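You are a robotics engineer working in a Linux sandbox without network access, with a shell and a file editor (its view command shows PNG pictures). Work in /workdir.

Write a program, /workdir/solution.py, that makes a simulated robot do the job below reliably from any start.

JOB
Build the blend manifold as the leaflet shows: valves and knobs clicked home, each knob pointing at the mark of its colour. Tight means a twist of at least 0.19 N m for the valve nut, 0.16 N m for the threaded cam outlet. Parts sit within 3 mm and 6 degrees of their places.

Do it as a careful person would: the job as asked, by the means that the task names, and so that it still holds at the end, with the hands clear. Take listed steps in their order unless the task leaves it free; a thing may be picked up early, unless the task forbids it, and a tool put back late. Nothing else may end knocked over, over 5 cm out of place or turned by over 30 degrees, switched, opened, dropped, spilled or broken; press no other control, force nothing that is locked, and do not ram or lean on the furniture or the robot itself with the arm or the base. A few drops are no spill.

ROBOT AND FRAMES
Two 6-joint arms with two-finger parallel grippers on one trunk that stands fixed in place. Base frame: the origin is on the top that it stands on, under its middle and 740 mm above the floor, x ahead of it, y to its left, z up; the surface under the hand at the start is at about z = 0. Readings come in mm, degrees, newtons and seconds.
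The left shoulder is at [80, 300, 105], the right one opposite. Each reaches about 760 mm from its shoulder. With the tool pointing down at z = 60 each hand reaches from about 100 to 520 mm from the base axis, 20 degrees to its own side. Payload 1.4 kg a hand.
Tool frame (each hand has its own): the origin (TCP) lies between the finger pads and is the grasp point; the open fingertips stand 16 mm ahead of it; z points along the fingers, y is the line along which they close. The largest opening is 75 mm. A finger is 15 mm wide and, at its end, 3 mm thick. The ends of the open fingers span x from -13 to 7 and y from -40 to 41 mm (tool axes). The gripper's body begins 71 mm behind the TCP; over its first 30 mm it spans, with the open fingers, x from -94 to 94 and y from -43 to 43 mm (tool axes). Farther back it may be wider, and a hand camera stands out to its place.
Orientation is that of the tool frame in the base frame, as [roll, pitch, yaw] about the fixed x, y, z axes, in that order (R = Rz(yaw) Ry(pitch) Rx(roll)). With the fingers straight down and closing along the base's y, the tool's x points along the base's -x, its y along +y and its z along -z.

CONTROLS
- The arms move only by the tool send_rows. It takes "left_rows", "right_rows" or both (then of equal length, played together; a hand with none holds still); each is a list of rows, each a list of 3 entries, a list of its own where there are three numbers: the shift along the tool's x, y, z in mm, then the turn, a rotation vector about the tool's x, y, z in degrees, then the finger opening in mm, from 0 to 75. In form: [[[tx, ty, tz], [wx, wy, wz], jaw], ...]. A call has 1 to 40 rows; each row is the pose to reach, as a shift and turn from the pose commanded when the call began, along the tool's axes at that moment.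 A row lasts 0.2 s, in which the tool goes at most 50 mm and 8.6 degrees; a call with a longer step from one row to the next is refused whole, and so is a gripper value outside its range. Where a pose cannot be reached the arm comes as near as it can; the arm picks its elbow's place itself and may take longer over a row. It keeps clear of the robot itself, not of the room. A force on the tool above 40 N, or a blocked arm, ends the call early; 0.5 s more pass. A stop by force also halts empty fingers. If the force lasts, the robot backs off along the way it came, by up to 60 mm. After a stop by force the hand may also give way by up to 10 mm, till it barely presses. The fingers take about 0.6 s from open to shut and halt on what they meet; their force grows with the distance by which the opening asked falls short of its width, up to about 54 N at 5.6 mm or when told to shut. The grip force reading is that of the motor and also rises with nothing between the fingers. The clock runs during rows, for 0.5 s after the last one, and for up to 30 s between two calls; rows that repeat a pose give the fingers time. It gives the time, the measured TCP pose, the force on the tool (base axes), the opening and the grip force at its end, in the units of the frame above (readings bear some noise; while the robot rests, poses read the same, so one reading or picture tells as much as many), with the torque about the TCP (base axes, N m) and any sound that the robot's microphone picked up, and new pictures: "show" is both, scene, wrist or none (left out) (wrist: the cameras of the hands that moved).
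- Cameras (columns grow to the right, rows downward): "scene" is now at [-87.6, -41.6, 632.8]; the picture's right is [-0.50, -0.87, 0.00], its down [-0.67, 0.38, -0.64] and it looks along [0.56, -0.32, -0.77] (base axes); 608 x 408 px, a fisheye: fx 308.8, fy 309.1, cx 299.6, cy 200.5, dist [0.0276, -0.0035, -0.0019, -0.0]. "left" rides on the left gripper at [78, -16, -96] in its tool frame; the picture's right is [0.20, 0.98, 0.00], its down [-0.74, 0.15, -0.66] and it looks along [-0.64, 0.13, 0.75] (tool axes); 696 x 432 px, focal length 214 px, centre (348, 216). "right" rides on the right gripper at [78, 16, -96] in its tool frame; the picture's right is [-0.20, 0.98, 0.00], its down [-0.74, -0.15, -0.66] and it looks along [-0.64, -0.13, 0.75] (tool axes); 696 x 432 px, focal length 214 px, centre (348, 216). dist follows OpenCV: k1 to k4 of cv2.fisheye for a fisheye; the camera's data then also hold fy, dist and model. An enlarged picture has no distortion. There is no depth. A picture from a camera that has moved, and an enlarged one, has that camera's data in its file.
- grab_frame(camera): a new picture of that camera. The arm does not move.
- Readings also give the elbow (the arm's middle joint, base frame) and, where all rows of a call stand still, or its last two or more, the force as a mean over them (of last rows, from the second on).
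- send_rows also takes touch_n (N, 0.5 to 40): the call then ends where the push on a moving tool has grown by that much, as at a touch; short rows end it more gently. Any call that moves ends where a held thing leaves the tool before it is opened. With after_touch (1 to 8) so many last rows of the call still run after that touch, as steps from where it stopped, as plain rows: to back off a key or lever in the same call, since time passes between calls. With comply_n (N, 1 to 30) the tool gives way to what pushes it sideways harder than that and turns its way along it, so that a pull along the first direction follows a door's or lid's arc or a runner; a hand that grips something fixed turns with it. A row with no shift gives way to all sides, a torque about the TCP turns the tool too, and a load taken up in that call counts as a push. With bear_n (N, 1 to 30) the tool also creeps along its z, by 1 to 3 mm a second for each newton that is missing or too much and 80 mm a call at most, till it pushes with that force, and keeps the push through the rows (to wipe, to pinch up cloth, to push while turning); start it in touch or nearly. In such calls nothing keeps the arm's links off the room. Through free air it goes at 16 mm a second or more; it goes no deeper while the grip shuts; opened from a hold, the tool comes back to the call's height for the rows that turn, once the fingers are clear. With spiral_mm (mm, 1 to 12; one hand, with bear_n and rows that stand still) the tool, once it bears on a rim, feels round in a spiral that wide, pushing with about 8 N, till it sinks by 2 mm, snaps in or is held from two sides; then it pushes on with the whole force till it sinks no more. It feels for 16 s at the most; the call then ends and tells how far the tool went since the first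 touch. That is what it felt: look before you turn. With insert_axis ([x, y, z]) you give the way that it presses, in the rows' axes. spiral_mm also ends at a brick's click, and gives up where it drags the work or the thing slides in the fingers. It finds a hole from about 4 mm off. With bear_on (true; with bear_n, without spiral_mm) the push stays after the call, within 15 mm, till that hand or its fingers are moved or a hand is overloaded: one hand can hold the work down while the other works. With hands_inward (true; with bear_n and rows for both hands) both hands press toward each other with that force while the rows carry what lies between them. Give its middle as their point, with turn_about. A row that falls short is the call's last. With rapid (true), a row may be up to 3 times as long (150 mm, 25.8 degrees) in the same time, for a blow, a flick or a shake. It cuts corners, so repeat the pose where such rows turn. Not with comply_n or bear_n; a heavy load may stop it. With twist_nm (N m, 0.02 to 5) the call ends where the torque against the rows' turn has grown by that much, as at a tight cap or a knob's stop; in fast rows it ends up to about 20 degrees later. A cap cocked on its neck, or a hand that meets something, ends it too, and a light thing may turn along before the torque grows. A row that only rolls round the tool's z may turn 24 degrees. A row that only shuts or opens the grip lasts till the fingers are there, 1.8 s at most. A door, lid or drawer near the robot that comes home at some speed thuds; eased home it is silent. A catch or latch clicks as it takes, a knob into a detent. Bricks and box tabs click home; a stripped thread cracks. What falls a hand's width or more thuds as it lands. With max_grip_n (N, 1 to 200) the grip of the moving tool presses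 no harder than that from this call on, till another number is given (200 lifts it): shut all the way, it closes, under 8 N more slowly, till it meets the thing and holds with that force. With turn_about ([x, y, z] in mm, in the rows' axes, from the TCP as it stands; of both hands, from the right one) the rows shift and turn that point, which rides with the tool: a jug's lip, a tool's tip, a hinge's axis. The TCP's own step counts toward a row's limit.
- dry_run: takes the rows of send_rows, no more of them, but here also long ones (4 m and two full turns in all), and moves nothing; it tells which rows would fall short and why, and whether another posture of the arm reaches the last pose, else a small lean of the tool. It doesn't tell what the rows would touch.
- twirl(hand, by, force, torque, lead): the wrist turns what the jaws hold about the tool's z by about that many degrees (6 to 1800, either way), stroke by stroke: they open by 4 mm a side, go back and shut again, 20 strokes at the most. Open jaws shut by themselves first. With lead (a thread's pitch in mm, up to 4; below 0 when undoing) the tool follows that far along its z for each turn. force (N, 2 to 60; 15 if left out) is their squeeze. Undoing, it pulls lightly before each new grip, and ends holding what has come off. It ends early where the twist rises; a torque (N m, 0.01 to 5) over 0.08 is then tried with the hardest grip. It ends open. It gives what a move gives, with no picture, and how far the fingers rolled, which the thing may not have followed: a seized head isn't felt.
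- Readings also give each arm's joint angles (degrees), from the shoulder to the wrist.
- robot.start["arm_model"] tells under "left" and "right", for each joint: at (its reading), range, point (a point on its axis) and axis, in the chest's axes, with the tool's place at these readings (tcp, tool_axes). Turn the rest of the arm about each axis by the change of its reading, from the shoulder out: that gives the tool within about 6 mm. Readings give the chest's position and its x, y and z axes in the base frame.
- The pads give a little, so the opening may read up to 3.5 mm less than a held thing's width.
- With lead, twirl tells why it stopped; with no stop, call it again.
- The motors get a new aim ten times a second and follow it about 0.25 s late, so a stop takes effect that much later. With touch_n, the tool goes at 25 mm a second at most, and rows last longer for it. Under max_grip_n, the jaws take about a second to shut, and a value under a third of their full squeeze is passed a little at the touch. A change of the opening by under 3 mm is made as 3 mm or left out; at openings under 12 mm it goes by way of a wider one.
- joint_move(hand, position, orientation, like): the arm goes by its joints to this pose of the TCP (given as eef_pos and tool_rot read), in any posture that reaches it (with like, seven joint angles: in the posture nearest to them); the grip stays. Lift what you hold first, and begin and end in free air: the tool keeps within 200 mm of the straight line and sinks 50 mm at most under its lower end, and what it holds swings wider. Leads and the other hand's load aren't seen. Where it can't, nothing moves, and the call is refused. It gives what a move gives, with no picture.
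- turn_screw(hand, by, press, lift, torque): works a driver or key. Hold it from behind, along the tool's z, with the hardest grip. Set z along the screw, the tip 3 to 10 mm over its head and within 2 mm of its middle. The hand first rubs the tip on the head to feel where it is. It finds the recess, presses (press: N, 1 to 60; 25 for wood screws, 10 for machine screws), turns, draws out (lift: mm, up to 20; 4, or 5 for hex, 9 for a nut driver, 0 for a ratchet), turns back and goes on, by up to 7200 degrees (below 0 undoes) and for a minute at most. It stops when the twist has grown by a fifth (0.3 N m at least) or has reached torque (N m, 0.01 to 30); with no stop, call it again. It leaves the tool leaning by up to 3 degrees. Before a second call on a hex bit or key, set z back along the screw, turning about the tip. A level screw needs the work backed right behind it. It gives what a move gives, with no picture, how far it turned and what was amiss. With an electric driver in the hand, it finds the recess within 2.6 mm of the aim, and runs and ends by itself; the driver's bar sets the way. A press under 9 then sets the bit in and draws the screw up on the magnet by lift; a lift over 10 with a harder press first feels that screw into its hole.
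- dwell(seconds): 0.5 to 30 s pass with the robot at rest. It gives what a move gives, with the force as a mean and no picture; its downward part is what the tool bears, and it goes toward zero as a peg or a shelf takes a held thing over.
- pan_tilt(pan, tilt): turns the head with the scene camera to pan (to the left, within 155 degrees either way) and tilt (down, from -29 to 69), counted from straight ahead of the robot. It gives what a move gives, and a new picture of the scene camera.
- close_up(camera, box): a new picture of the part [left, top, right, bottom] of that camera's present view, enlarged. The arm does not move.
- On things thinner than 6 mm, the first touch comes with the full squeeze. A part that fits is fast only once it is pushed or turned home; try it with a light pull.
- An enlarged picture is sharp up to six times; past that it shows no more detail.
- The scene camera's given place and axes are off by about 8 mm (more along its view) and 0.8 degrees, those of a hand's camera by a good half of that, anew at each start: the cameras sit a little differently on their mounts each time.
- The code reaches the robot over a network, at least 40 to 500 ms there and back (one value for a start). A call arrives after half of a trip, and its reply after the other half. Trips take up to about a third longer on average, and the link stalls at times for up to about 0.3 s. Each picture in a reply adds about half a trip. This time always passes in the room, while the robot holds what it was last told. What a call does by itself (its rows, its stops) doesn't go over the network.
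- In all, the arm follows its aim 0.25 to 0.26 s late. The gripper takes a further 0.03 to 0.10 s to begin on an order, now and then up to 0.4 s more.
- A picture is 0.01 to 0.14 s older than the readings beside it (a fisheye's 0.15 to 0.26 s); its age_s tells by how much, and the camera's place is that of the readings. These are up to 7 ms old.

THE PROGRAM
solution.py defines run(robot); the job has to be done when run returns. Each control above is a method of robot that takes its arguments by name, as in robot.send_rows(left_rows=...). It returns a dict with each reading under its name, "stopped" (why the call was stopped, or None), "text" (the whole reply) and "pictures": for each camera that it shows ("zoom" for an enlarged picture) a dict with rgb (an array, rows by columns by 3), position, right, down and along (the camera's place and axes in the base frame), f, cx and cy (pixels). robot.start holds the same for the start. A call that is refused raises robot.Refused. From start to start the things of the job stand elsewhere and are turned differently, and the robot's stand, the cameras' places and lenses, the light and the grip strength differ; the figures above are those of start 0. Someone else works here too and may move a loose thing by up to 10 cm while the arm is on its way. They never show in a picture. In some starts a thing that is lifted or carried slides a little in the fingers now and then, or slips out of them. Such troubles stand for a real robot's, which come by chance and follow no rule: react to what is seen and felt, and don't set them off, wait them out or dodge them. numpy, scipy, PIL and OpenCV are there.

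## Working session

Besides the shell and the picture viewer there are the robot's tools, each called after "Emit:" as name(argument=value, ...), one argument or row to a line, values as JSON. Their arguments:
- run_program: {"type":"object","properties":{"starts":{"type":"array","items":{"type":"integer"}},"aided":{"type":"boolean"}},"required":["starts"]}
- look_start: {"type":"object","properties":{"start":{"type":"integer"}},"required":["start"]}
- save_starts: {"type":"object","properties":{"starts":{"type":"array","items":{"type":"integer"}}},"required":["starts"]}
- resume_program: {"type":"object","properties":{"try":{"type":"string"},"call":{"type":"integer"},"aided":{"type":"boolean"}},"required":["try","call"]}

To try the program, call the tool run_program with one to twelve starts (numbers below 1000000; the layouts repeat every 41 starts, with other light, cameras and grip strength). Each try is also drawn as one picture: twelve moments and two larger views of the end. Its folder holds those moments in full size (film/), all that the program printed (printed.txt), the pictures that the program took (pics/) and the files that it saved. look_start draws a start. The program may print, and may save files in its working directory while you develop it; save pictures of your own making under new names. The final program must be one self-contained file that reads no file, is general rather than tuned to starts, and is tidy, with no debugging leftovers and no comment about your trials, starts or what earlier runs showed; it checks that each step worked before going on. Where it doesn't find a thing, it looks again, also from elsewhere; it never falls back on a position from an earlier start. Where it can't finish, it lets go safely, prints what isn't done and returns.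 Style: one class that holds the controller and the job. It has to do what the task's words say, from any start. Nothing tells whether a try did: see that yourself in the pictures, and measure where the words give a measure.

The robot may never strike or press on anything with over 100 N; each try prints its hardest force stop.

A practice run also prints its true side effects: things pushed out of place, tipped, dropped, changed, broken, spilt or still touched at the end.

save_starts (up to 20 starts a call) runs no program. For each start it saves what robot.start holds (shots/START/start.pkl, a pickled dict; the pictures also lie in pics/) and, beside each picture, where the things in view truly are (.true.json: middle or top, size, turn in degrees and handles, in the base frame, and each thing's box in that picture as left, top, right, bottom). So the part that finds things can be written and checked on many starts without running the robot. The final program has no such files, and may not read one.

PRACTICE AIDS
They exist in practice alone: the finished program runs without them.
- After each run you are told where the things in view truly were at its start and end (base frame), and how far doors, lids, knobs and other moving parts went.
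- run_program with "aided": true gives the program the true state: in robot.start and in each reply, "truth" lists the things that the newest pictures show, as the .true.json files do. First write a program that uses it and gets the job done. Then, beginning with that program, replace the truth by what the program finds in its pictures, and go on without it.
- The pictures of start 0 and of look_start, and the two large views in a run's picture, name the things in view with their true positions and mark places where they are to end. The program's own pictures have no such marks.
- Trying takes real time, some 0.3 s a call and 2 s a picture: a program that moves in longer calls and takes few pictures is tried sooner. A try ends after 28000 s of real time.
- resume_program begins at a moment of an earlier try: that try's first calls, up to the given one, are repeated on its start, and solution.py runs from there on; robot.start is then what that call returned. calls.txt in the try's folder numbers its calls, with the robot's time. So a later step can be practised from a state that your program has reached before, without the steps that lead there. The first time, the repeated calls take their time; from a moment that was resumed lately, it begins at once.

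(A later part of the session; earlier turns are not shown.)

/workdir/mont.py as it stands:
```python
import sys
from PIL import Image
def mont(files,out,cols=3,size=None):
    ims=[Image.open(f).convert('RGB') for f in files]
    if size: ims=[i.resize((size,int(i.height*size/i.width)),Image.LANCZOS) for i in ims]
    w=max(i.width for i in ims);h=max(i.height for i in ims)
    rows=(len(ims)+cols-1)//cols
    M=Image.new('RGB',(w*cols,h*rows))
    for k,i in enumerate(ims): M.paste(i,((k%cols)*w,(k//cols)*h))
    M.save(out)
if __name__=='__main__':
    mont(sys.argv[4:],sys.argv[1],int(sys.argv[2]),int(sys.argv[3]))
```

```bash
cd /workdir; cat runs/004*/printed.txt | cut -c1-1100 | head -62
```

```text
/workdir/runs/004_start0 ['.link', 'solution.py', 'printed.txt', 'pics'] True ['Refused', 'start'] 3.13.15 (main, Aug  5 2026, 12:25:43) [GCC 15.3.0]
time_s: 1.1
left_eef_pos: [381.2, 199.5, 139.1]
left_tool_rot: [-179.6, -0.1, 179.8]
left_contact_force: [3.7, -0.9, 1.1]
left_torque: [0.0, 0.0, -0.02]
left_width: 75.0
left_gripper_force: 0.1
left_joint angles: [15.3, 24.3, 0.0, 71.8, 83.9, 89.6, 15.1]
left_elbow: [184.0, 266.1, 345.8]
right_eef_pos: [291.8, -433.1, 131.1]
right_tool_rot: [-179.8, -0.2, 179.7]
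right_contact_force: [-0.4, 0.2, -0.3]
right_torque: [-0.01, 0.0, -0.02]
right_width: 75.0
right_gripper_force: 0.1
right_joint angles: [-25.7, 7.6, 0.0, 95.1, 77.4, 90.2, -25.3]
right_elbow: [110.2, -323.9, 366.9]
chest position: [-0.1, 0.1, 105.1]
chest axes: [[1.0, 0.0, 0.0], [0.0, 1.0, 0.0], [0.0, 0.0, 1.0]]
head pan, tilt: [-29.8, 50.2] 0.594318151473999
    3.9 [380.8, 199.1, 139.1] [-179.6, -0.1, 179.8] [2.0, 0.0, 0.1] [15.3, 24.3, 0.0, 71.8, 83.9, 89.6, 15.1] None
{'stopped': None, 'text': 'left hand would fall short: row 2 (row 2: joint 4 at its end (1 is at the shoulder); short by 568.0 mm and 0.0 degrees; no clear posture reaches the last pose from here)', 'left hand would fall short': 'row 2 (row 2: joint 4 at its end (1 is at the shoulder); short by 568.0 mm and 0.0 degrees; no clear posture reaches the last pose from here)', 'truth': [{'name': 'check ball', 'centre': [476.0, 63.0, 8.0], 'size': [16.0, 16.0, 16.0], 'yaw': -139.0, 'tilt': 0, 'foot_top_z': [0.0, 16.0]}, {'name': 'metering valve', 'centre': [304.0, 201.0, 14.0], 'size': [28.0, 28.0, 45.0], 'yaw': 130.0, 'tilt': 90, 'foot_top_z': [0.0, 28.0]}, {'name': 'valve nut', 'centre': [337.0, -437.0, 9.0], 'size': [42.0, 42.0, 18.0], 'yaw': 37.0, 'tilt': 0, 'foot_top_z': [0.0, 18.0]}, {'name': 'blue knob', 'centre': [281.0, -708.0, 10.0], 'size': [32.0, 41.0, 19.0], 'yaw': 76.0, 'tilt': 0, 'foot_top_z': [0.0, 19.0]}, {'name': 'metering valve', 'centre': [411.0, 132.0, 14.0], 'size': [28.0, 28.0, 45.0], 'yaw': -174.0, 'tilt': 90, 'foot_top_z': [0.0, 28.0]}, {'name': 'valve nut', 'centre
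[1, 0, 0]    5.2 [380.0, 199.0, 139.1] [-179.6, -0.1, 179.8] [2.7, -0.7, 1.5] [15.4, 24.2, 0.0, 72.0, 83.9, 89.6, 15.1] None
[1, 0, 0]    6.2 [379.1, 199.0, 139.4] [-179.6, -0.2, 179.7] [2.7, -1.0, 1.4] [15.4, 24.0, 0.0, 72.2, 83.9, 89.6, 15.1] None
[1, 0, 0]    7.2 [378.2, 199.0, 139.6] [-179.6, -0.2, 179.7] [2.9, -0.7, 1.2] [15.4, 23.8, 0.0, 72.4, 83.9, 89.6, 15.2] None
[1, 0, 0]    8.3 [377.1, 199.3, 140.0] [-179.7, -0.3, 179.7] [2.8, -0.7, 1.2] [15.5, 23.5, 0.0, 72.8, 83.9, 89.6, 15.2] None
[2, 0, 0]    9.3 [372.9, 200.1, 139.4] [-179.7, -0.6, 179.7] [3.5, -1.0, 0.8] [15.5, 22.8, 0.0, 73.9, 83.8, 89.6, 15.2] None
[2, 0, 0]    10.3 [370.5, 200.0, 139.3] [-179.7, -0.6, 179.8] [3.3, -1.0, 1.5] [15.6, 22.3, 0.0, 74.7, 83.5, 89.6, 15.3] None
[2, 0, 0]    11.3 [369.6, 199.9, 139.7] [-179.7, -0.6, 179.8] [2.8, -0.5, 1.7] [15.6, 22.1, 0.0, 74.9, 83.6, 89.6, 15.4] None
[2, 0, 0]    12.3 [367.3, 199.8, 139.4] [-179.7, -0.6, 179.8] [-0.6, 0.2, -0.6] [15.8, 21.5, 0.0, 75.7, 83.3, 89.6, 15.5] None
[-2, 0, 0]    13.4 [369.5, 199.9, 140.9] [-179.6, -0.1, 179.9] [1.3, -0.5, 2.4] [15.6, 21.6, 0.0, 75.2, 83.2, 89.6, 15.5] None
[-2, 0, 0]    14.5 [372.1, 199.6, 140.8] [-179.6, -0.1, 179.9] [-3.3, 1.9, -1.6] [15.5, 22.2, 0.0, 74.4, 83.4, 89.6, 15.5] None
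[-2, 0, 0]    15.5 [374.2, 199.1, 141.1] [-179.6, 0.0, 179.9] [-2.8, 0.9, -0.8] [15.6, 22.6, 0.0, 73.8, 83.5, 89.6, 15.5] None
[-2, 0, 0]    16.5 [376.1, 199.1, 141.2] [-179.6, 0.0, 180.0] [-2.9, 1.0, -1.4] [15.5, 23.1, 0.0, 73.0, 83.7, 89.6, 15.5] None
[-2, 0, 0]    17.5 [378.1, 198.9, 140.9] [-179.6, 0.0, 180.0] [-3.9, 1.1, -1.6] [15.4, 23.6, 0.0, 72.4, 83.9, 89.6, 15.5] None
[-2, 0, 0]    18.6 [379.8, 198.9, 140.1] [-179.6, -0.1, -179.9] [-3.8, 0.9, -1.6] [15.3, 24.1, 0.0, 71.9, 84.0, 89.6, 15.5] None
[0, 1, 0]    19.6 [380.1, 199.7, 140.3] [-179.6, -0.1, -179.8] [-2.5, -0.4, -0.9] [15.2, 24.0, 0.0, 71.9, 84.1, 89.6, 15.4] None
[0, 1, 0]    20.6 [380.2, 200.3, 140.3] [-179.6, -0.1, -179.7] [-1.4, -0.8, -0.5] [15.1, 24.0, 0.0, 71.9, 84.1, 89.6, 15.3] None
[0, 1, 0]    21.6 [380.1, 201.2, 139.8] [-179.7, -0.2, -179.7] [1.6, -0.4, 1.0] [15.0, 24.0, 0.0, 72.1, 84.0, 89.6, 15.2] None
[0, 1, 0]    22.6 [379.8, 202.1, 139.6] [-179.7, -0.3, -179.7] [1.2, -1.0, 1.6] [14.9, 24.0, 0.0, 72.1, 84.0, 89.6, 15.1] None
[0, 2, 0]    23.6 [379.8, 203.8, 139.8] [-179.7, -0.3, -179.7] [2.3, -2.4, 0.4] [14.6, 23.9, 0.0, 72.2, 84.1, 89.6, 14.9] None
[0, 2, 0]    24.6 [380.2, 206.1, 140.0] [-179.7, -0.3, -179.7] [2.5, -1.0, 1.1] [14.3, 23.8, 0.0, 72.3, 84.1, 89.6, 14.6] None
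[0, 2, 0]    25.7 [379.5, 208.5, 139.5] [-179.7, -0.4, -179.6] [1.7, -1.3, 1.1] [13.9, 23.7, 0.0, 72.6, 84.0, 89.6, 14.3] None
[0, 2, 0]    26.7 [379.5, 210.9, 139.2] [-179.8, -0.5, -179.7] [3.0, -0.8, 1.0] [13.6, 23.6, 0.0, 72.8, 84.0, 89.7, 13.9] None
[0, -2, 0]    27.7 [379.7, 209.7, 140.1] [-179.7, -0.4, -179.8] [-0.7, -0.3, -1.3] [13.8, 23.6, 0.0, 72.6, 84.0, 89.7, 13.9] None
[0, -2, 0]    28.8 [379.3, 208.3, 140.2] [-179.7, -0.3, 179.9] [-1.1, 1.1, -0.1] [14.0, 23.6, 0.0, 72.6, 84.0, 89.6, 14.0] None
[0, -2, 0]    29.8 [379.4, 206.8, 140.4] [-179.7, -0.2, 179.8] [-2.6, 1.4, -0.9] [14.3, 23.6, 0.0, 72.5, 84.0, 89.6, 14.1] None
[0, -2, 0]    30.8 [379.2, 204.5, 140.6] [-179.7, -0.2, 179.8] [-2.4, 1.7, -0.5] [14.6, 23.7, 0.0, 72.3, 84.1, 89.6, 14.4] None
[0, -2, 0]    31.8 [379.3, 202.5, 140.2] [-179.7, -0.2, 179.8] [-1.0, 0.6, 0.1] [14.8, 23.8, 0.0, 72.2, 84.0, 89.6, 14.7] None
[0, -2, 0]    32.9 [379.7, 200.7, 139.9] [-179.7, -0.2, 179.8] [-0.8, 1.8, 0.3] [15.2, 24.0, 0.0, 72.1, 84.0, 89.6, 15.0] None
[0, 0, 1]    33.9 [379.7, 200.6, 139.8] [-179.7, -0.2, 179.8] [-1.6, 1.4, -0.5] [15.2, 24.0, 0.0, 72.1, 84.0, 89.6, 15.0] None
[0, 0, 1]    34.9 [378.6, 200.3, 138.7] [-179.7, -0.3, 179.8] [1.3, 0.0, 0.9] [15.2, 23.9, 0.0, 72.4, 83.8, 89.6, 15.0] None
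[0, 0, 1]    35.9 [378.7, 199.6, 138.6] [-179.7, -0.3, 179.8] [0.2, 0.2, 1.3] [15.3, 24.0, 0.0, 72.4, 83.8, 89.6, 15.1] None
[0, 0, 1]    36.9 [379.2, 199.9, 137.4] [-179.7, -0.3, 179.8] [-0.2, 0.0, 1.7] [15.3, 24.0, 0.0, 72.6, 83.6, 89.6, 15.1] None
[0, 0, 2]    37.9 [379.6, 199.8, 135.5] [-179.7, -0.3, 179.8] [0.6, 0.4, 0.2] [15.3, 24.0, 0.0, 73.0, 83.1, 89.6, 15.1] None
[0, 0, 2]    38.9 [379.1, 200.1, 132.9] [-179.7, -0.4, 179.9] [1.5, -0.2, -0.1] [15.2, 24.0, 0.0, 73.8, 82.6, 89.6, 15.1] None
[0, 0, 2]    39.9 [379.4, 199.4, 131.0] [-179.7, -0.4, 179.8] [0.9, -0.1, 1.8] [15.3, 24.0, 0.0, 74.2, 82.2, 89.6, 15.1] None
[0, 0, 2]    40.9 [379.0, 200.0, 128.2] [-179.8, -0.5, 179.9] [2.6, -0.1, 1.3] [15.3, 24.0, 0.0, 74.8, 81.6, 89.6, 15.1] None
[0, 0, -2]    41.9 [380.2, 199.9, 129.8] [-179.7, -0.2, 179.9] [-2.1, 0.6, -1.5] [15.3, 24.0, 0.0, 74.4, 81.8, 89.6, 15.1] None
[0, 0, -2]    42.9 [380.4, 199.0, 131.6] [-179.6, -0.1, 179.8] [-1.5, 0.1, -0.8] [15.3, 24.0, 0.0, 74.0, 82.0, 89.6, 15.2] None
[0, 0, -2]    44.0 [380.3, 198.8, 134.3] [-179.6, -0.1, 179.8] [-3.0, 0.7, -0.8] [15.4, 24.0, 0.0, 73.3, 82.6, 89.6, 15.2] None
```

```bash
cd /workdir; cat > dev.py <<'EOF'
import numpy as np, pickle, json, cv2
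from scipy.spatial.transform import Rotation as Rot
def rpy2R(r): return Rot.from_euler('xyz',r,degrees=True).as_matrix()
def R2rpy(R): return Rot.from_matrix(R).as_euler('xyz',degrees=True)
def rv(v): return Rot.from_rotvec(np.radians(v)).as_matrix()
def logR(R): return np.degrees(Rot.from_matrix(R).as_rotvec())
DOWN=np.diag([-1.,1,-1])
def down(yaw,tilt=0,side=0):
    # yaw: heading of -x tool ; tilt>0 : fingers point outward (toward heading)
    return rv([0,0,yaw])@DOWN@rv([0,-tilt,0])@rv([side,0,0])
def camR(p): return np.array([p['right'],p['down'],p['along']],float).T
def project(p,X):
    X=np.atleast_2d(X); c=(X-np.array(p['position']))@camR(p)
    if p.get('model')=='fisheye':
        r=np.hypot(c[:,0],c[:,1]); th=np.arctan2(r,c[:,2]); k=p['dist']
        td=th*(1+k[0]*th**2+k[1]*th**4+k[2]*th**6+k[3]*th**8)
        return np.c_[p['cx']+p['f']*td*c[:,0]/r,p['cy']+p['fy']*td*c[:,1]/r]
    return np.c_[p['cx']+p['f']*c[:,0]/c[:,2],p['cy']+p['f']*c[:,1]/c[:,2]]
def back(p,uv,z):
    uv=np.atleast_2d(uv).astype(float); d=np.c_[(uv[:,0]-p['cx'])/p['f'],(uv[:,1]-p['cy'])/p['f'],np.ones(len(uv))]@camR(p).T
    o=np.array(p['position']); return o+d*((z-o[2])/d[:,2])[:,None]
def loadpic(base):
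    p=json.load(open(base+'.json')); p['rgb']=cv2.imread(base+'.png')[:,:,::-1].copy(); return p
class Dev:
    def __init__(s,robot):
        s.r=robot; s.last=dict(robot.start); s.cmd={}; s.jaw={h:75 for h in('left','right')}; s.log=[]; s.wide={}
    def upd(s,r):
        s.last.update(r); return r
    def pose(s,h): return np.array(s.last[h+'_eef_pos']),rpy2R(s.last[h+'_tool_rot'])
    def show(s,h,tag=''):
        r=s.last; print(tag,r['time_s'],r[h+'_eef_pos'],r[h+'_tool_rot'],'F',r[h+'_contact_force'],'T',r[h+'_torque'],'w',r[h+'_width'],r[h+'_gripper_force'],'q',r[h+'_joint angles'],r['stopped'],s.extra())
    def extra(s):
        known=('time_s','left_','right_','chest','head pan','left joints','right joints')
        return [l for l in s.last['text'].split('\n') if not l.startswith(known)]
    def jm(s,h,p,R,**k):
        s.upd(s.r.joint_move(hand=h,position=[float(v) for v in p],orientation=[float(v) for v in R2rpy(R)],**k)); s.cmd[h]=(np.array(p,float),R)
    def go(s,h,p=None,R=None,jaw=None,step=30,hold=1,**k):
        if h not in s.cmd: s.cmd[h]=s.pose(h)
        p0,R0=s.cmd[h]; p=p0 if p is None else np.array(p,float); R=R0 if R is None else R
        if jaw is not None: s.jaw[h]=jaw
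        d=R0.T@(p-p0); w=logR(R0.T@R)
        n=int(min(38,max(1,np.ceil(np.linalg.norm(d)/step),np.ceil(np.linalg.norm(w)/7))))
        rows=[[list(map(float,d*t)),list(map(float,w*t)),s.jaw[h]] for t in list(np.arange(1,n+1)/n)+[1]*hold]
        r=s.upd(s.r.send_rows(**{h+'_rows':rows},**k)); s.cmd[h]=(p,R)
        if r['stopped']: s.cmd[h]=s.pose(h)
        return r
    def rec(s,p,cam,tag):
        e=dict(p); e['cam']=cam; e['tag']=tag; e['read']={k:v for k,v in s.last.items() if k not in('pictures','text')}; s.log.append(e); return p
    def grab(s,cam,tag=''):
        p=s.r.grab_frame(camera=cam)['pictures'][cam]; s.wide[cam]=p; return s.rec(p,cam,tag)
    def zoom(s,cam,box,tag=''):
        return s.rec(s.r.close_up(camera=cam,box=[int(round(b)) for b in box])['pictures']['zoom'],cam,tag)
    def zoomat(s,cam,X,w=116,tag=''):
        u,v=project(s.wide[cam],X)[0]; H,W=s.wide[cam]['rgb'].shape[:2]; h=w*432/696 if cam!='scene' else w
        u=np.clip(u,w/2,W-w/2); v=np.clip(v,h/2,H-h/2)
        return s.zoom(cam,[u-w/2,v-h/2,u+w/2,v+h/2],tag)
    def save(s): pickle.dump(s.log,open('log.pkl','wb'))
EOF
python3 - <<'EOF'
from dev import *
p=loadpic('runs/001_start0/pics/006_zoom')
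np.set_printoptions(precision=1,suppress=True)
print(back(p,[[130,328],[248,273],[359,218]],62),back(p,[[461,187],[42,313],[469,122],[543,215],[103,437]],48),back(p,[[12,352],[77,502],[578,246]],5))
EOF
cat > solution.py <<'EOF'
import sys; sys.path.insert(0,'/workdir')
from dev import *
def run(robot):
    d=Dev(robot)
    T={'v1':[304,201,14],'v2':[411,132,14],'out':[391,203,14],'ball':[476,63,8]}
    for name,yaw in (('v1',40),('v1',-50),('v2',0),('out',0),('out',-80),('ball',-20)):
        X=np.array(T[name]); R=down(yaw)
        d.jm('left',X+[0,0,90]+R[:,0]*-25,R); d.go('left',X+[0,0,45]+R[:,0]*-25); d.grab('left',name); d.zoomat('left',X,130,name); d.go('left',X+[0,0,110]); 
    d.jm('left',[300,350,150],down(0))
    T={'nut':[242,-505,9],'green':[340,-527,10]}
    for name,yaw in (('nut',-30),('green',-30),('green',-100)):
        X=np.array(T[name]); R=down(yaw)
        d.jm('right',X+[0,0,90]+R[:,0]*-25,R); d.go('right',X+[0,0,45]+R[:,0]*-25); d.grab('right',name); d.zoomat('right',X,130,name); d.go('right',X+[0,0,110]); 
    d.save()
EOF
```

```text
[[ 291.6  -94.3   62. ]
 [ 292.4 -167.5   62. ]
 [ 295.3 -242.5   62. ]] [[ 294.2 -314.7   48. ]
 [ 335.6  -55.3   48. ]
 [ 337.8 -348.4   48. ]
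 [ 250.4 -346.8   48. ]
 [ 244.4  -57.3   48. ]] [[ 349.1  -31.2    5. ]
 [ 238.9  -31.6    5. ]
 [ 243.1 -374.5    5. ]]
```

Emit:
run_program(
  starts=[0],
  aided=true,
)

```text
start 0: the program crashed; ended at 27 s after 26 calls; force stops 0; side effects: none; picture: runs/005_start0/film.png
truly, at the start (base frame, mm): check ball middle [476.0, 63.0, 8.0], turned -139.0 degrees; metering valve middle [304.0, 201.0, 14.0], turned 130.0 degrees; valve nut middle [337.0, -437.0, 9.0], turned 37.0 degrees; blue knob middle [281.0, -708.0, 10.0], turned 76.0 degrees; metering valve middle [411.0, 132.0, 14.0], turned -174.0 degrees; valve nut middle [423.0, -329.0, 9.0], turned 15.0 degrees; yellow knob middle [194.0, -427.0, 10.0], turned 56.0 degrees; metering valve middle [301.0, 74.0, 23.0], turned -61.0 degrees; valve nut middle [242.0, -505.0, 9.0], turned -99.0 degrees; green knob middle [340.0, -527.0, 10.0], turned 165.0 degrees; threaded cam outlet middle [391.0, 203.0, 14.0], turned 97.0 degrees; manifold parts board middle [253.0, 111.0, 9.0], turned -95.0 degrees; leaflet middle [581.0, -203.0, 133.0], turned -90.0 degrees
truly, at the end (base frame, mm): check ball middle [388.0, -2.0, 8.0], turned 64.0 degrees; check ball middle [476.0, 63.0, 8.0], turned -139.0 degrees; check ball middle [246.0, -10.0, 8.0], turned -83.0 degrees; metering valve middle [304.0, 201.0, 14.0], turned 130.0 degrees; valve nut middle [337.0, -437.0, 9.0], turned 37.0 degrees; blue knob middle [281.0, -708.0, 10.0], turned 76.0 degrees; metering valve middle [411.0, 132.0, 14.0], turned -174.0 degrees; valve nut middle [423.0, -329.0, 9.0], turned 15.0 degrees; yellow knob middle [194.0, -427.0, 10.0], turned 56.0 degrees; metering valve middle [301.0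, 74.0, 23.0], turned -61.0 degrees; valve nut middle [242.0, -505.0, 9.0], turned -99.0 degrees; green knob middle [340.0, -527.0, 10.0], turned 165.0 degrees; threaded cam outlet middle [391.0, 203.0, 14.0], turned 97.0 degrees; manifold parts board middle [253.0, 111.0, 9.0], turned -95.0 degrees; leaflet middle [581.0, -203.0, 133.0], turned -90.0 degrees
Traceback (most recent call last):
  File "solution.py", line 8, in run
    d.jm('left',X+[0,0,90]+R[:,0]*-25,R); d.go('left',X+[0,0,45]+R[:,0]*-25); d.grab('left',name); d.zoomat('left',X,130,name); d.go('left',X+[0,0,110]);
    ~~~~^^^^^^^^^^^^^^^^^^^^^^^^^^^^^^^^
  File "/workdir/dev.py", line 36, in jm
    s.upd(s.r.joint_move(hand=h,position=[float(v) for v in p],orientation=[float(v) for v in R2rpy(R)],**k)); s.cmd[h]=(np.array(p,float),R)
          ~~~~~~~~~~~~~~^^^^^^^^^^^^^^^^^^^^^^^^^^^^^^^^^^^^^^^^^^^^^^^^^^^^^^^^^^^^^^^^^^^^^^^^^^^^^^^^^^^^
Refused: it found no way there; nothing moved
```

```bash
cd /workdir; R=$(ls -d runs/* | tail -1); echo $R; cat $R/printed.txt; ls $R/pics/*zoom.png; python3 mont.py m1.png 3 600 $R/pics/*zoom.png
```

```text
runs/005_start0
Traceback (most recent call last):
  File "solution.py", line 8, in run
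    d.jm('left',X+[0,0,90]+R[:,0]*-25,R); d.go('left',X+[0,0,45]+R[:,0]*-25); d.grab('left',name); d.zoomat('left',X,130,name); d.go('left',X+[0,0,110]);
    ~~~~^^^^^^^^^^^^^^^^^^^^^^^^^^^^^^^^
  File "/workdir/dev.py", line 36, in jm
    s.upd(s.r.joint_move(hand=h,position=[float(v) for v in p],orientation=[float(v) for v in R2rpy(R)],**k)); s.cmd[h]=(np.array(p,float),R)
          ~~~~~~~~~~~~~~^^^^^^^^^^^^^^^^^^^^^^^^^^^^^^^^^^^^^^^^^^^^^^^^^^^^^^^^^^^^^^^^^^^^^^^^^^^^^^^^^^^^
Refused: it found no way there; nothing moved
runs/005_start0/pics/004_zoom.png
runs/005_start0/pics/010_zoom.png
runs/005_start0/pics/016_zoom.png
runs/005_start0/pics/022_zoom.png
runs/005_start0/pics/028_zoom.png
```

View /workdir/m1.png

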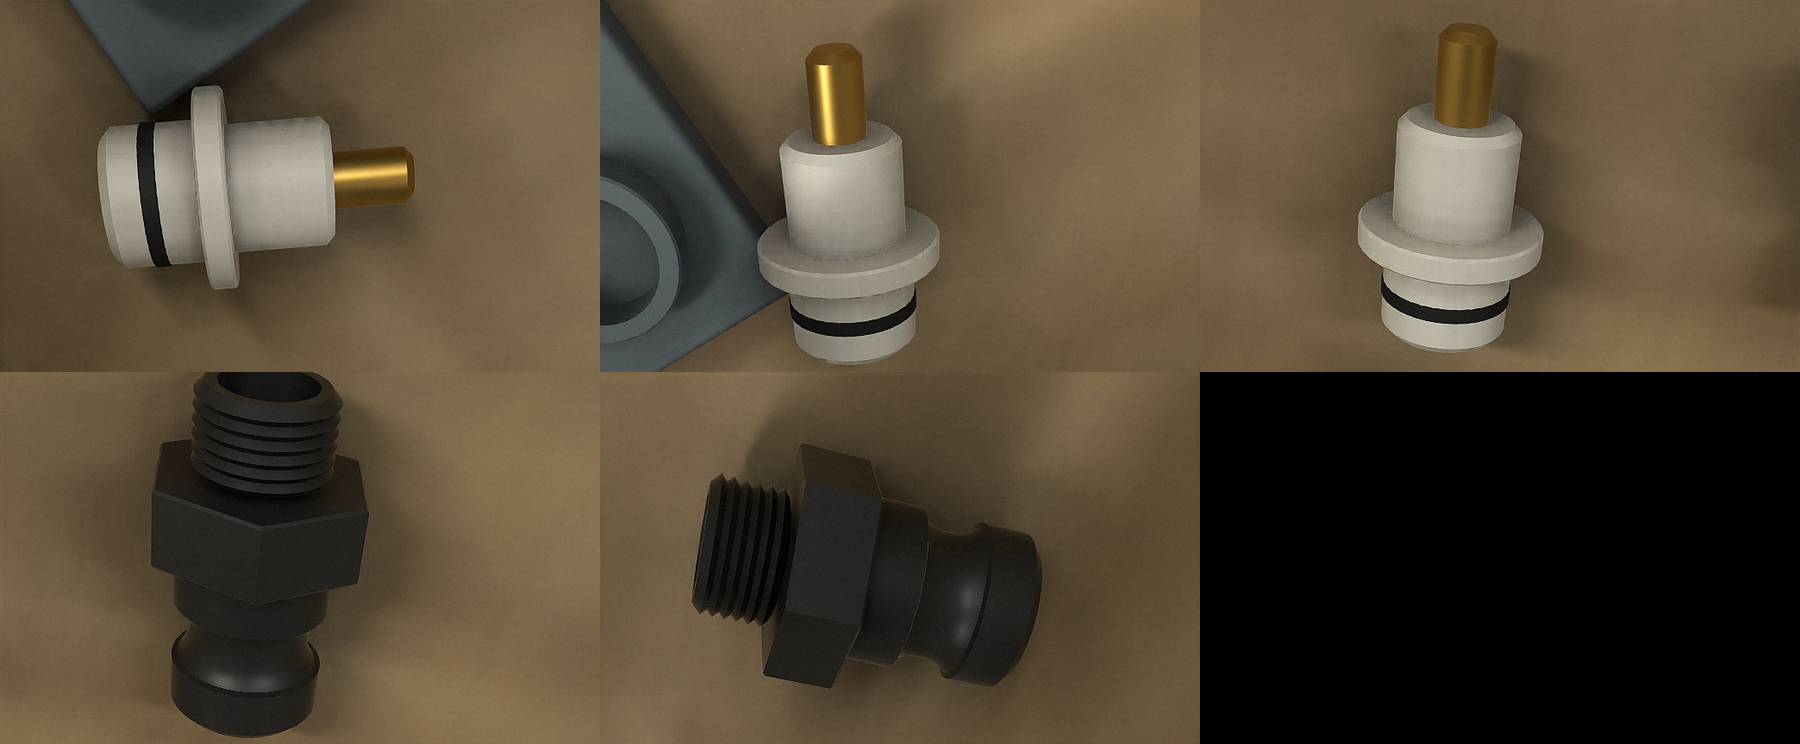

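```bash
cd /workdir; cat >> dev.py <<'EOF'

class Kin:
    LIM=np.array([[-148,173],[-88,118],[2,175],[-88,88],[2,178],[-118,118]],float)
    def __init__(s,h):
        s.sg=1 if h=='right' else -1; s.base=np.array([60.,-300*s.sg,105.])
    def frames(s,q):
        q=np.array(q,float); out=[]
        R=rv([0,0,s.sg*q[0]]); p=s.base.copy(); out.append((p,s.sg*R[:,2]))
        p=p+R@[20,0,0]; out.append((p,R[:,1])); R=R@rv([0,q[1],0])
        p=p+R@[0,0,264]; out.append((p,R[:,1])); R=R@rv([0,q[2],0])
        p=p+R@[-60,0,245]; out.append((p,R[:,1])); R=R@rv([0,q[3],0])
        p=p+R@[0,0,73.9]; out.append((p,s.sg*R[:,0])); R=R@rv([s.sg*(q[4]-90),0,0])
        out.append((p,s.sg*R[:,2])); R=R@rv([0,0,s.sg*q[5]])
        return out,p+R@[44.1,0,166.3],R
    def fk(s,q): return s.frames(q)[1:]
    def ik(s,p,R):
        W=np.array(p)-R@[44.1,0,166.3]-s.base
        a=np.arctan2(W[1],W[0]); r=np.hypot(W[0],W[1])
        M=rv([0,0,-np.degrees(a)])@R
        b,c,e=Rot.from_matrix(M).as_euler('YXZ'); b=b%(2*np.pi)
        x=r-20-73.9*np.sin(b); z=W[2]-73.9*np.cos(b); L2=np.hypot(60,245)
        cs=(x*x+z*z-264**2-L2**2)/(2*264*L2)
        if abs(cs)>1: return None
        g=np.arccos(cs); q2=np.arctan2(x,z)-np.arctan2(L2*np.sin(g),264+L2*np.cos(g)); q3=g+np.arctan2(60,245)
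        return np.degrees([s.sg*a,q2,q3,b-q2-q3,np.pi/2+s.sg*c,s.sg*e])
    def margin(s,p,R):
        q=s.ik(p,R)
        return -99 if q is None else float(np.min(np.minimum(q-s.LIM[:,0],s.LIM[:,1]-q)))
def q6(r,h): q=r[h+'_joint angles']; return np.array(q[:2]+q[3:])
EOF
python3 - <<'EOF'
from dev import *
np.set_printoptions(precision=2,suppress=True,linewidth=150)
for s in (0,1,5):
  st=pickle.load(open(f'shots/{s}/start.pkl','rb'))
  for h in('left','right'):
    k=Kin(h); m=st['arm_model'][h]; q=np.array(m['at'])[[0,1,3,4,5,6]]
    fr,p,R=k.frames(q); print(h,p-[0,0,105]-m['tcp'],logR(R.T@np.array(m['tool_axes']).T),k.ik(p,R)-q, [round(float(np.dot(f[1],m['axis'][i])),3) for f,i in zip(fr,[0,1,3,4,5,6])])
k=Kin('left'); print(k.ik(np.array([476,63,98])+down(-20)[:,0]*-25,down(-20)))
k=Kin('right')
for z in (15,60,100,140,180):
  print('z',z)
  for r in (100,150,200,250,300,350,400,450,500,550,600,650):
    print(r,' '.join(f"{k.margin([60+r,-300,z],down(y,t)):5.0f}" for y,t in((0,0),(90,0),(0,15),(0,30),(0,60),(0,-15),(0,-30),(90,30),(90,-30),(90,60),(90,-60))))
EOF
```

```text
left [-0.07 -0.01  0.07] [-0.    0.01  0.  ] [-0.  0.  0.  0.  0. -0.] [1.0, 1.0, 1.0, 1.0, 1.0, 1.0]
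right [-0.12  0.04  0.03] [ 0.    0.01 -0.  ] [ 0. -0.  0.  0.  0.  0.] [1.0, 1.0, 1.0, 1.0, 1.0, 1.0]
left [-0.15  0.03  0.1 ] [ 0.   -0.01  0.  ] [-0.  0. -0.  0. -0. -0.] [1.0, 1.0, 1.0, 1.0, 1.0, 1.0]
right [-0.09  0.03  0.05] [ 0.01  0.   -0.  ] [ 0.  0. -0.  0.  0. -0.] [1.0, 1.0, 1.0, 1.0, 1.0, 1.0]
left [-0.13  0.08  0.07] [0.   0.   0.01] [ 0.  0.  0. -0. -0.  0.] [1.0, 1.0, 1.0, 1.0, 1.0, 1.0]
right [-0.05  0.03  0.06] [0.   0.   0.01] [ 0. -0.  0.  0.  0.  0.] [1.0, 1.0, 1.0, 1.0, 1.0, 1.0]
None
z 15
100    26    21    18    13   -62    28    22     1    25   -40    22
150    34    27    24    14   -24    28    19     9    32   -30    21
200    39    36    32    20    -4    26    14    13    34   -23    20
250    38    38    42    28    -1    23     8    16    34   -16    18
300    34    36    52    37     7    17    -0    18    32   -11    15
350    30    34    50    48    17     9   -14    20    29    -7    11
400    22    29    45    60    28    -5   -99    21    24    -3     5
450    10    21    39    64    40   -99   -99    17    16    -4    -6
500   -99     7    29    58    53   -99   -99     2    -4   -99   -99
550   -99   -99   -99    50    67   -99   -99   -99   -99   -99   -99
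600   -99   -99   -99   -99    74   -99   -99   -99   -99   -99   -99
650   -99   -99   -99   -99    66   -99   -99   -99   -99   -99   -99
z 60
100    20    15    23    22   -62    16    11     1    14   -40    11
150    25    22    32    25    -9    17     9     9    19   -30    11
200    27    26    38    29     6    16     5    13    22   -23    11
250    27    28    41    36     8    13    -0    16    24   -16    10
300    25    27    42    45    14     8    -9    18    23   -11     8
350    20    24    40    55    23     0   -24    20    20    -7     4
400    13    19    36    59    33   -20   -99    15    15    -4    -1
450    -4    11    30    55    44   -99   -99     7     7   -14   -12
500   -99   -99    18    49    56   -99   -99   -99   -99   -99   -99
550   -99   -99   -99    40    70   -99   -99   -99   -99   -99   -99
600   -99   -99   -99   -99    80   -99   -99   -99   -99   -99   -99
650   -99   -99   -99   -99    67   -99   -99   -99   -99   -99   -99
z 100
100    11     6    15    18   -62     6     1    -4     4   -40     0
150    16    12    23    30     0     8    -0     4     9   -30     1
200    18    16    29    38    16     7    -3    10    13   -23     2
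250    18    18    32    44    17     5    -8    13    14   -16     2
300    16    18    33    49    22    -0   -17    13    14   -11     0
350    12    15    31    51    29    -9   -99    11    12    -8    -3
400     3    10    27    50    38   -99   -99     6     7   -12    -8
450   -99     1    20    46    49   -99   -99    -3    -2   -25   -21
500   -99   -99   -99    41    61   -99   -99   -99   -99   -99   -99
550   -99   -99   -99    29    75   -99   -99   -99   -99   -99   -99
600   -99   -99   -99   -99    82   -99   -99   -99   -99   -99   -99
650   -99   -99   -99   -99    61   -99   -99   -99   -99   -99   -99
z 140
100     2    -2     8    13   -62    -3    -8   -13    -6   -40   -10
150     7     3    15    23     8    -1    -9    -5    -1   -30    -8
200     9     7    20    31    21    -2   -12     1     3   -23    -7
250     9     9    23    37    26    -4   -17     3     5   -16    -6
300     7     9    23    40    30   -10   -27     4     5   -15    -7
350     2     6    22    42    37   -21   -99     2     3   -16   -10
400    -9     1    18    41    45   -99   -99    -4    -2   -22   -16
450   -99   -14     9    37    55   -99   -99   -21   -16   -99   -99
500   -99   -99   -99    31    67   -99   -99   -99   -99   -99   -99
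550   -99   -99   -99   -99    81   -99   -99   -99   -99   -99   -99
600   -99   -99   -99   -99    75   -99   -99   -99   -99   -99   -99
650   -99   -99   -99   -99    52   -99   -99   -99   -99   -99   -99
z 180
100    -6   -10     0     7   -62   -12   -18   -21   -16   -40   -20
150    -2    -5     7    16    15   -11   -18   -13   -10   -32   -18
200    -0    -2    11    23    26   -11   -21    -8    -6   -27   -16
250    -0    -0    14    28    36   -14   -27    -6    -4   -25   -15
300    -3    -1    14    31    40   -20   -40    -6    -4   -24   -15
350    -9    -4    12    32    45   -99   -99    -8    -6   -26   -18
400   -99   -11     7    31    53   -99   -99   -16   -13   -34   -24
450   -99   -99   -99    27    63   -99   -99   -99   -99   -99   -99
500   -99   -99   -99    18    74   -99   -99   -99   -99   -99   -99
550   -99   -99   -99   -99    75   -99   -99   -99   -99   -99   -99
600   -99   -99   -99   -99    67   -99   -99   -99   -99   -99   -99
650   -99   -99   -99   -99    39   -99   -99   -99   -99   -99   -99
```

```bash
cd /workdir; cat > solution.py <<'EOF'
import sys; sys.path.insert(0,'/workdir')
from dev import *
def run(robot):
    d=Dev(robot)
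    T={'nut':[242,-505,9],'green':[340,-527,10]}
    for name,yaw in (('nut',-30),('green',-30),('green',-100)):
        X=np.array(T[name]); R=down(yaw)
        d.jm('right',X+[0,0,90]+R[:,0]*-25,R); d.go('right',X+[0,0,45]+R[:,0]*-25); d.grab('right',name); d.zoomat('right',X,130,name); d.go('right',X+[0,0,110]); 
    R=down(0); d.go('right',[300,-400,130],R); d.go('right',[360,-240,120],R); d.grab('right','man'); d.zoomat('right',[295,-242,62],130); d.zoomat('right',[295,-315,50],130)
    d.go('right',[300,-170,120],R); d.grab('right','man'); d.zoomat('right',[295,-168,62],130)
    d.go('right',[330,-170,160],down(20,15)); d.grab('right','man')
    d.go('right',[200,-170,80],down(0,15)); d.grab('right','man'); d.zoomat('right',[295,-168,55],130)
    d.go('right',[200,-170,150],down(0,15));
    d.jm('right',[330,-250,250],down(0,60))
    d.jm('left',[330,60,150],down(0,10))
    r=robot.pan_tilt(pan=10,tilt=45); d.wide['scene']=r['pictures']['scene']
    for R in (down(90-30,10)@rv([0,0,20]),down(-30,10),down(-120,0,-10)):
        try: d.jm('left',[330,60,150],R)
        except robot.Refused as e: print(e); continue
        d.show('left'); d.zoomat('scene',np.array([330,60,150])-R[:,2]*90,160,'grip')
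    d.save()
EOF
```

```text
(no output)
```

Emit:
run_program(
  starts=[0],
  aided=true,
)

```text
start 0: the program ran to its end; ended at 42 s after 37 calls; force stops 0; side effects: none; picture: runs/006_start0/film.png
truly, at the start (base frame, mm): check ball middle [476.0, 63.0, 8.0], turned -139.0 degrees; metering valve middle [304.0, 201.0, 14.0], turned 130.0 degrees; valve nut middle [337.0, -437.0, 9.0], turned 37.0 degrees; blue knob middle [281.0, -708.0, 10.0], turned 76.0 degrees; metering valve middle [411.0, 132.0, 14.0], turned -174.0 degrees; valve nut middle [423.0, -329.0, 9.0], turned 15.0 degrees; yellow knob middle [194.0, -427.0, 10.0], turned 56.0 degrees; metering valve middle [301.0, 74.0, 23.0], turned -61.0 degrees; valve nut middle [242.0, -505.0, 9.0], turned -99.0 degrees; green knob middle [340.0, -527.0, 10.0], turned 165.0 degrees; threaded cam outlet middle [391.0, 203.0, 14.0], turned 97.0 degrees; manifold parts board middle [253.0, 111.0, 9.0], turned -95.0 degrees; leaflet middle [581.0, -203.0, 133.0], turned -90.0 degrees
truly, at the end (base frame, mm): check ball middle [388.0, -2.0, 8.0], turned 64.0 degrees; check ball middle [476.0, 63.0, 8.0], turned -139.0 degrees; metering valve middle [304.0, 201.0, 14.0], turned 130.0 degrees; valve nut middle [337.0, -437.0, 9.0], turned 37.0 degrees; metering valve middle [411.0, 132.0, 14.0], turned -174.0 degrees; valve nut middle [423.0, -329.0, 9.0], turned 15.0 degrees; yellow knob middle [194.0, -427.0, 10.0], turned 56.0 degrees; metering valve middle [301.0, 74.0, 23.0], turned -61.0 degrees; valve nut middle [242.0, -505.0, 9.0], turned -99.0 degrees; green knob middle [340.0, -527.0, 10.0], turned 165.0 degrees; threaded cam outlet middle [391.0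, 203.0, 14.0], turned 97.0 degrees; manifold parts board middle [253.0, 111.0, 9.0], turned -95.0 degrees; leaflet middle [581.0, -203.0, 133.0], turned -90.0 degrees
it found no way there; nothing moved
 39.3 [329.4, 61.2, 150.5] [179.6, 9.9, 150.5] F [-1.8, 1.9, -1.3] T [0.0, -0.01, 0.05] w 75.0 0.1 q [41.3, 20.8, 0.0, 73.1, 76.5, 92.4, 11.6] None []
 41.4 [329.4, 59.9, 149.4] [170.4, 0.0, 60.2] F [2.5, -2.8, 1.1] T [-0.08, 0.03, 0.02] w 75.0 0.0 q [49.8, 14.0, 0.0, 84.1, 73.0, 93.3, -70.3] None []
```

```bash
cd /workdir; R=$(ls -d runs/* | tail -1); echo $R; cat $R/printed.txt; ls $R/pics/*png; python3 mont.py m1.png 3 600 $(ls $R/pics/*zoom.png | head -7) $(ls $R/pics/*right.png | tail -3|head -2);  python3 mont.py m2.png 3 600 $(ls $R/pics/*zoom.png | tail -3)
```

```text
runs/006_start0
it found no way there; nothing moved
 39.3 [329.4, 61.2, 150.5] [179.6, 9.9, 150.5] F [-1.8, 1.9, -1.3] T [0.0, -0.01, 0.05] w 75.0 0.1 q [41.3, 20.8, 0.0, 73.1, 76.5, 92.4, 11.6] None []
 41.4 [329.4, 59.9, 149.4] [170.4, 0.0, 60.2] F [2.5, -2.8, 1.1] T [-0.08, 0.03, 0.02] w 75.0 0.0 q [49.8, 14.0, 0.0, 84.1, 73.0, 93.3, -70.3] None []
runs/006_start0/pics/000_left.png
runs/006_start0/pics/000_right.png
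runs/006_start0/pics/000_scene.png
runs/006_start0/pics/003_right.png
runs/006_start0/pics/004_zoom.png
runs/006_start0/pics/009_right.png
runs/006_start0/pics/010_zoom.png
runs/006_start0/pics/015_right.png
runs/006_start0/pics/016_zoom.png
runs/006_start0/pics/022_right.png
runs/006_start0/pics/023_zoom.png
runs/006_start0/pics/024_zoom.png
runs/006_start0/pics/026_right.png
runs/006_start0/pics/027_zoom.png
runs/006_start0/pics/030_right.png
runs/006_start0/pics/032_right.png
runs/006_start0/pics/033_zoom.png
runs/006_start0/pics/038_scene.png
runs/006_start0/pics/041_zoom.png
runs/006_start0/pics/043_zoom.png
```

View /workdir/m1.png

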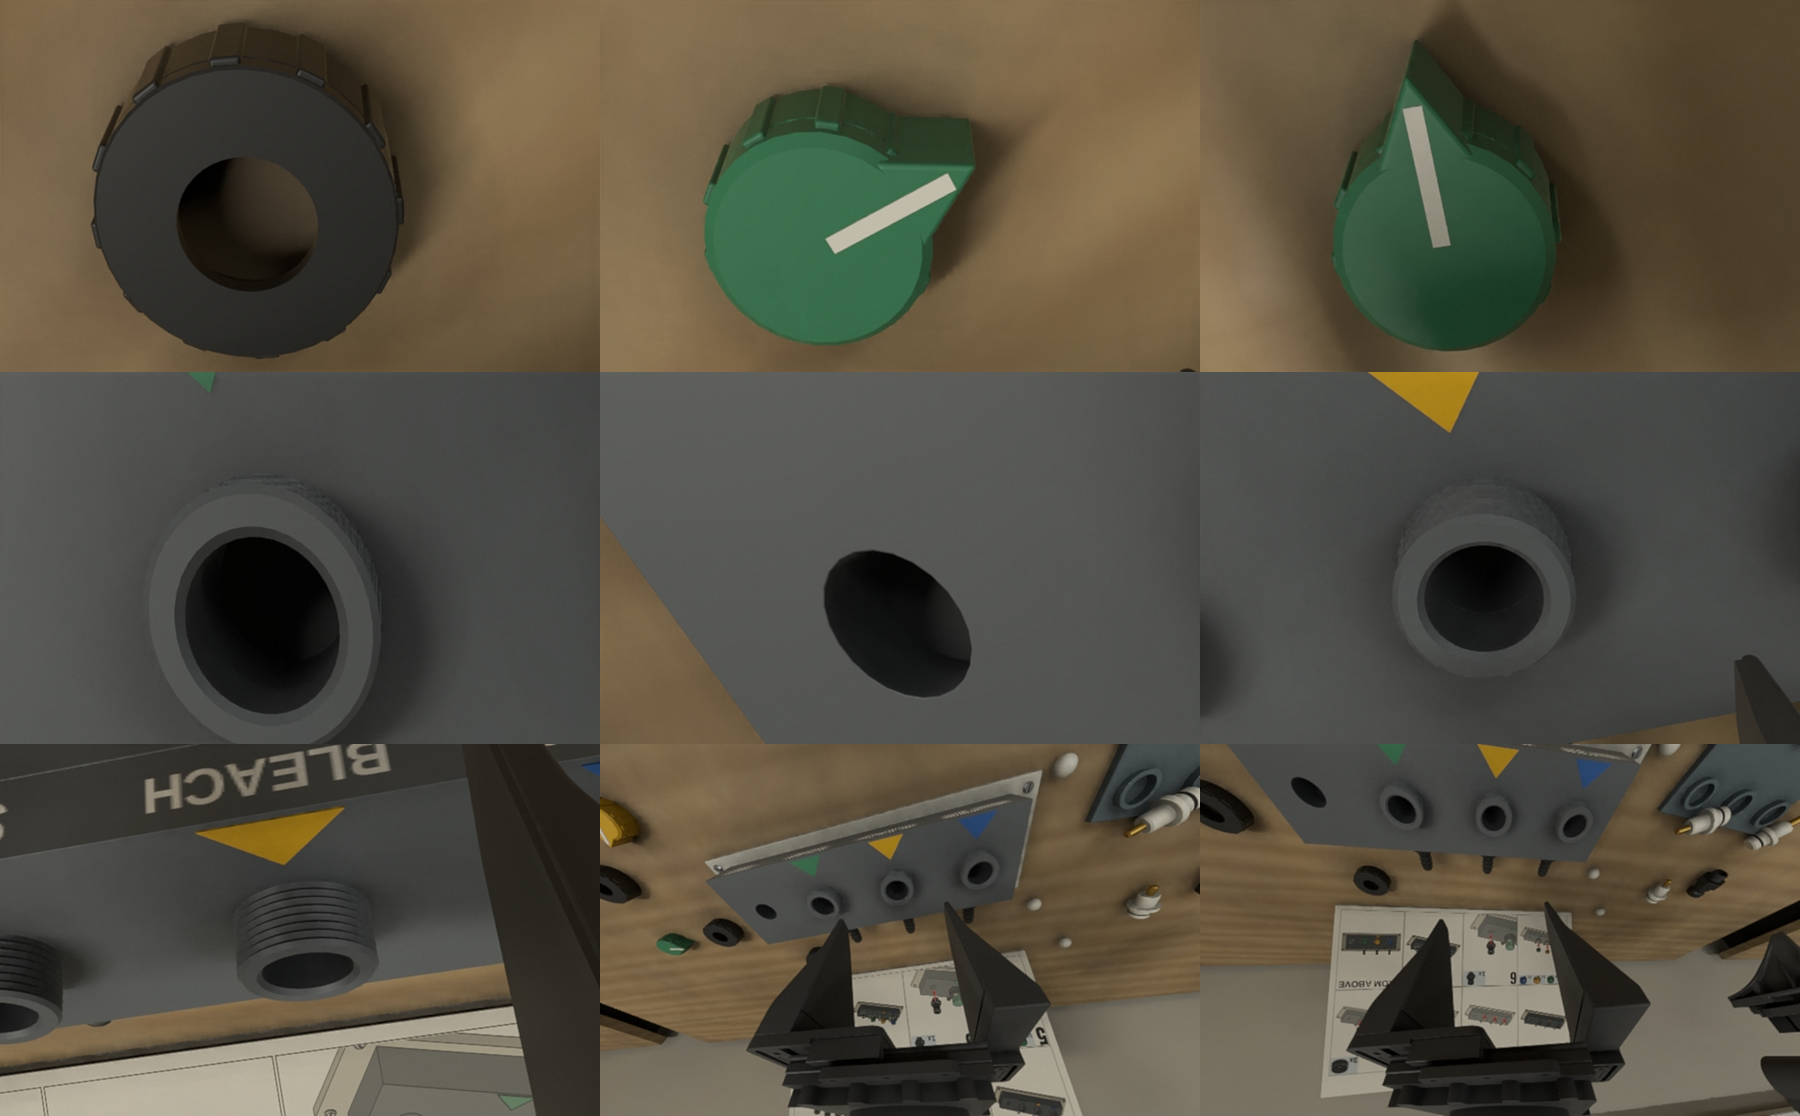

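View /workdir/m2.png

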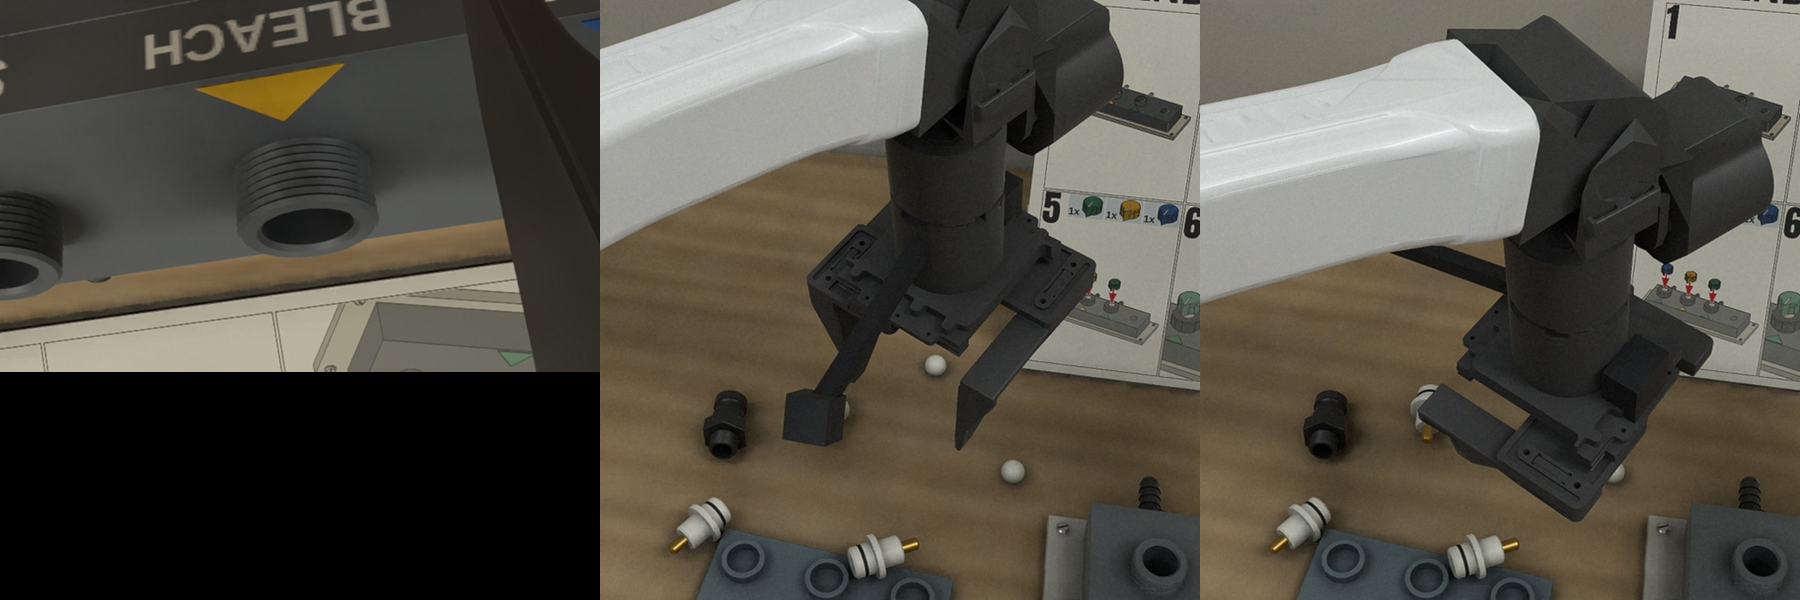

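```bash
cd /workdir
cat > solution.py <<'EOF'
import sys; sys.path.insert(0,'/workdir')
from dev import *
def run(robot):
    d=Dev(robot)
    rng=np.random.default_rng(1)
    leaf=[t for t in robot.start['truth'] if t['name']=='leaflet'][0]['centre']
    C=np.array([leaf[0]-287,leaf[1],50.])
    for h in ('right','left'):
        k=Kin(h); n=0
        d.jm(h,k.base+[300,0,60],down(0,20))
        while n<36:
            p=np.array([C[0]+rng.uniform(-90,60),C[1]+rng.uniform(-170,250),rng.uniform(105,200)])
            rad=np.degrees(np.arctan2(*(p-k.base)[1::-1]))
            R=down(rad+rng.uniform(-115,115),rng.uniform(-45,35),rng.uniform(-20,20))
            if k.margin(p,R)<3: continue
            if min((p+R@[x,y,-75])[2] for x in(-94,94) for y in(-60,60))<115: continue
            if max((p+R@[x,y,z])[0] for x in(-94,94) for y in(-60,60) for z in(-75,-200))>leaf[0]-110: continue
            cp=p+R@[78,16 if h=='right' else -16,-96]; al=R@[-.64,0,.75]; v=C+[0,35,0]-cp
            if al@v/np.linalg.norm(v)<0.8 or np.linalg.norm(v)>260: continue
            try: d.jm(h,p,R)
            except robot.Refused as e: continue
            d.upd(robot.dwell(seconds=0.5)); d.grab(h,'cal'); n+=1
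        d.jm(h,k.base+[200,-k.sg*100,100],down(-k.sg*20,25))
    r=robot.pan_tilt(pan=-20,tilt=55); d.wide['scene']=r['pictures']['scene']
    d.zoomat('scene',C,200,'scene'); d.zoomat('scene',C+[0,200,0],200,'scene'); d.zoomat('scene',C+[0,-150,0],200,'scene')
    d.save()
EOF
```

```text
(no output)
```

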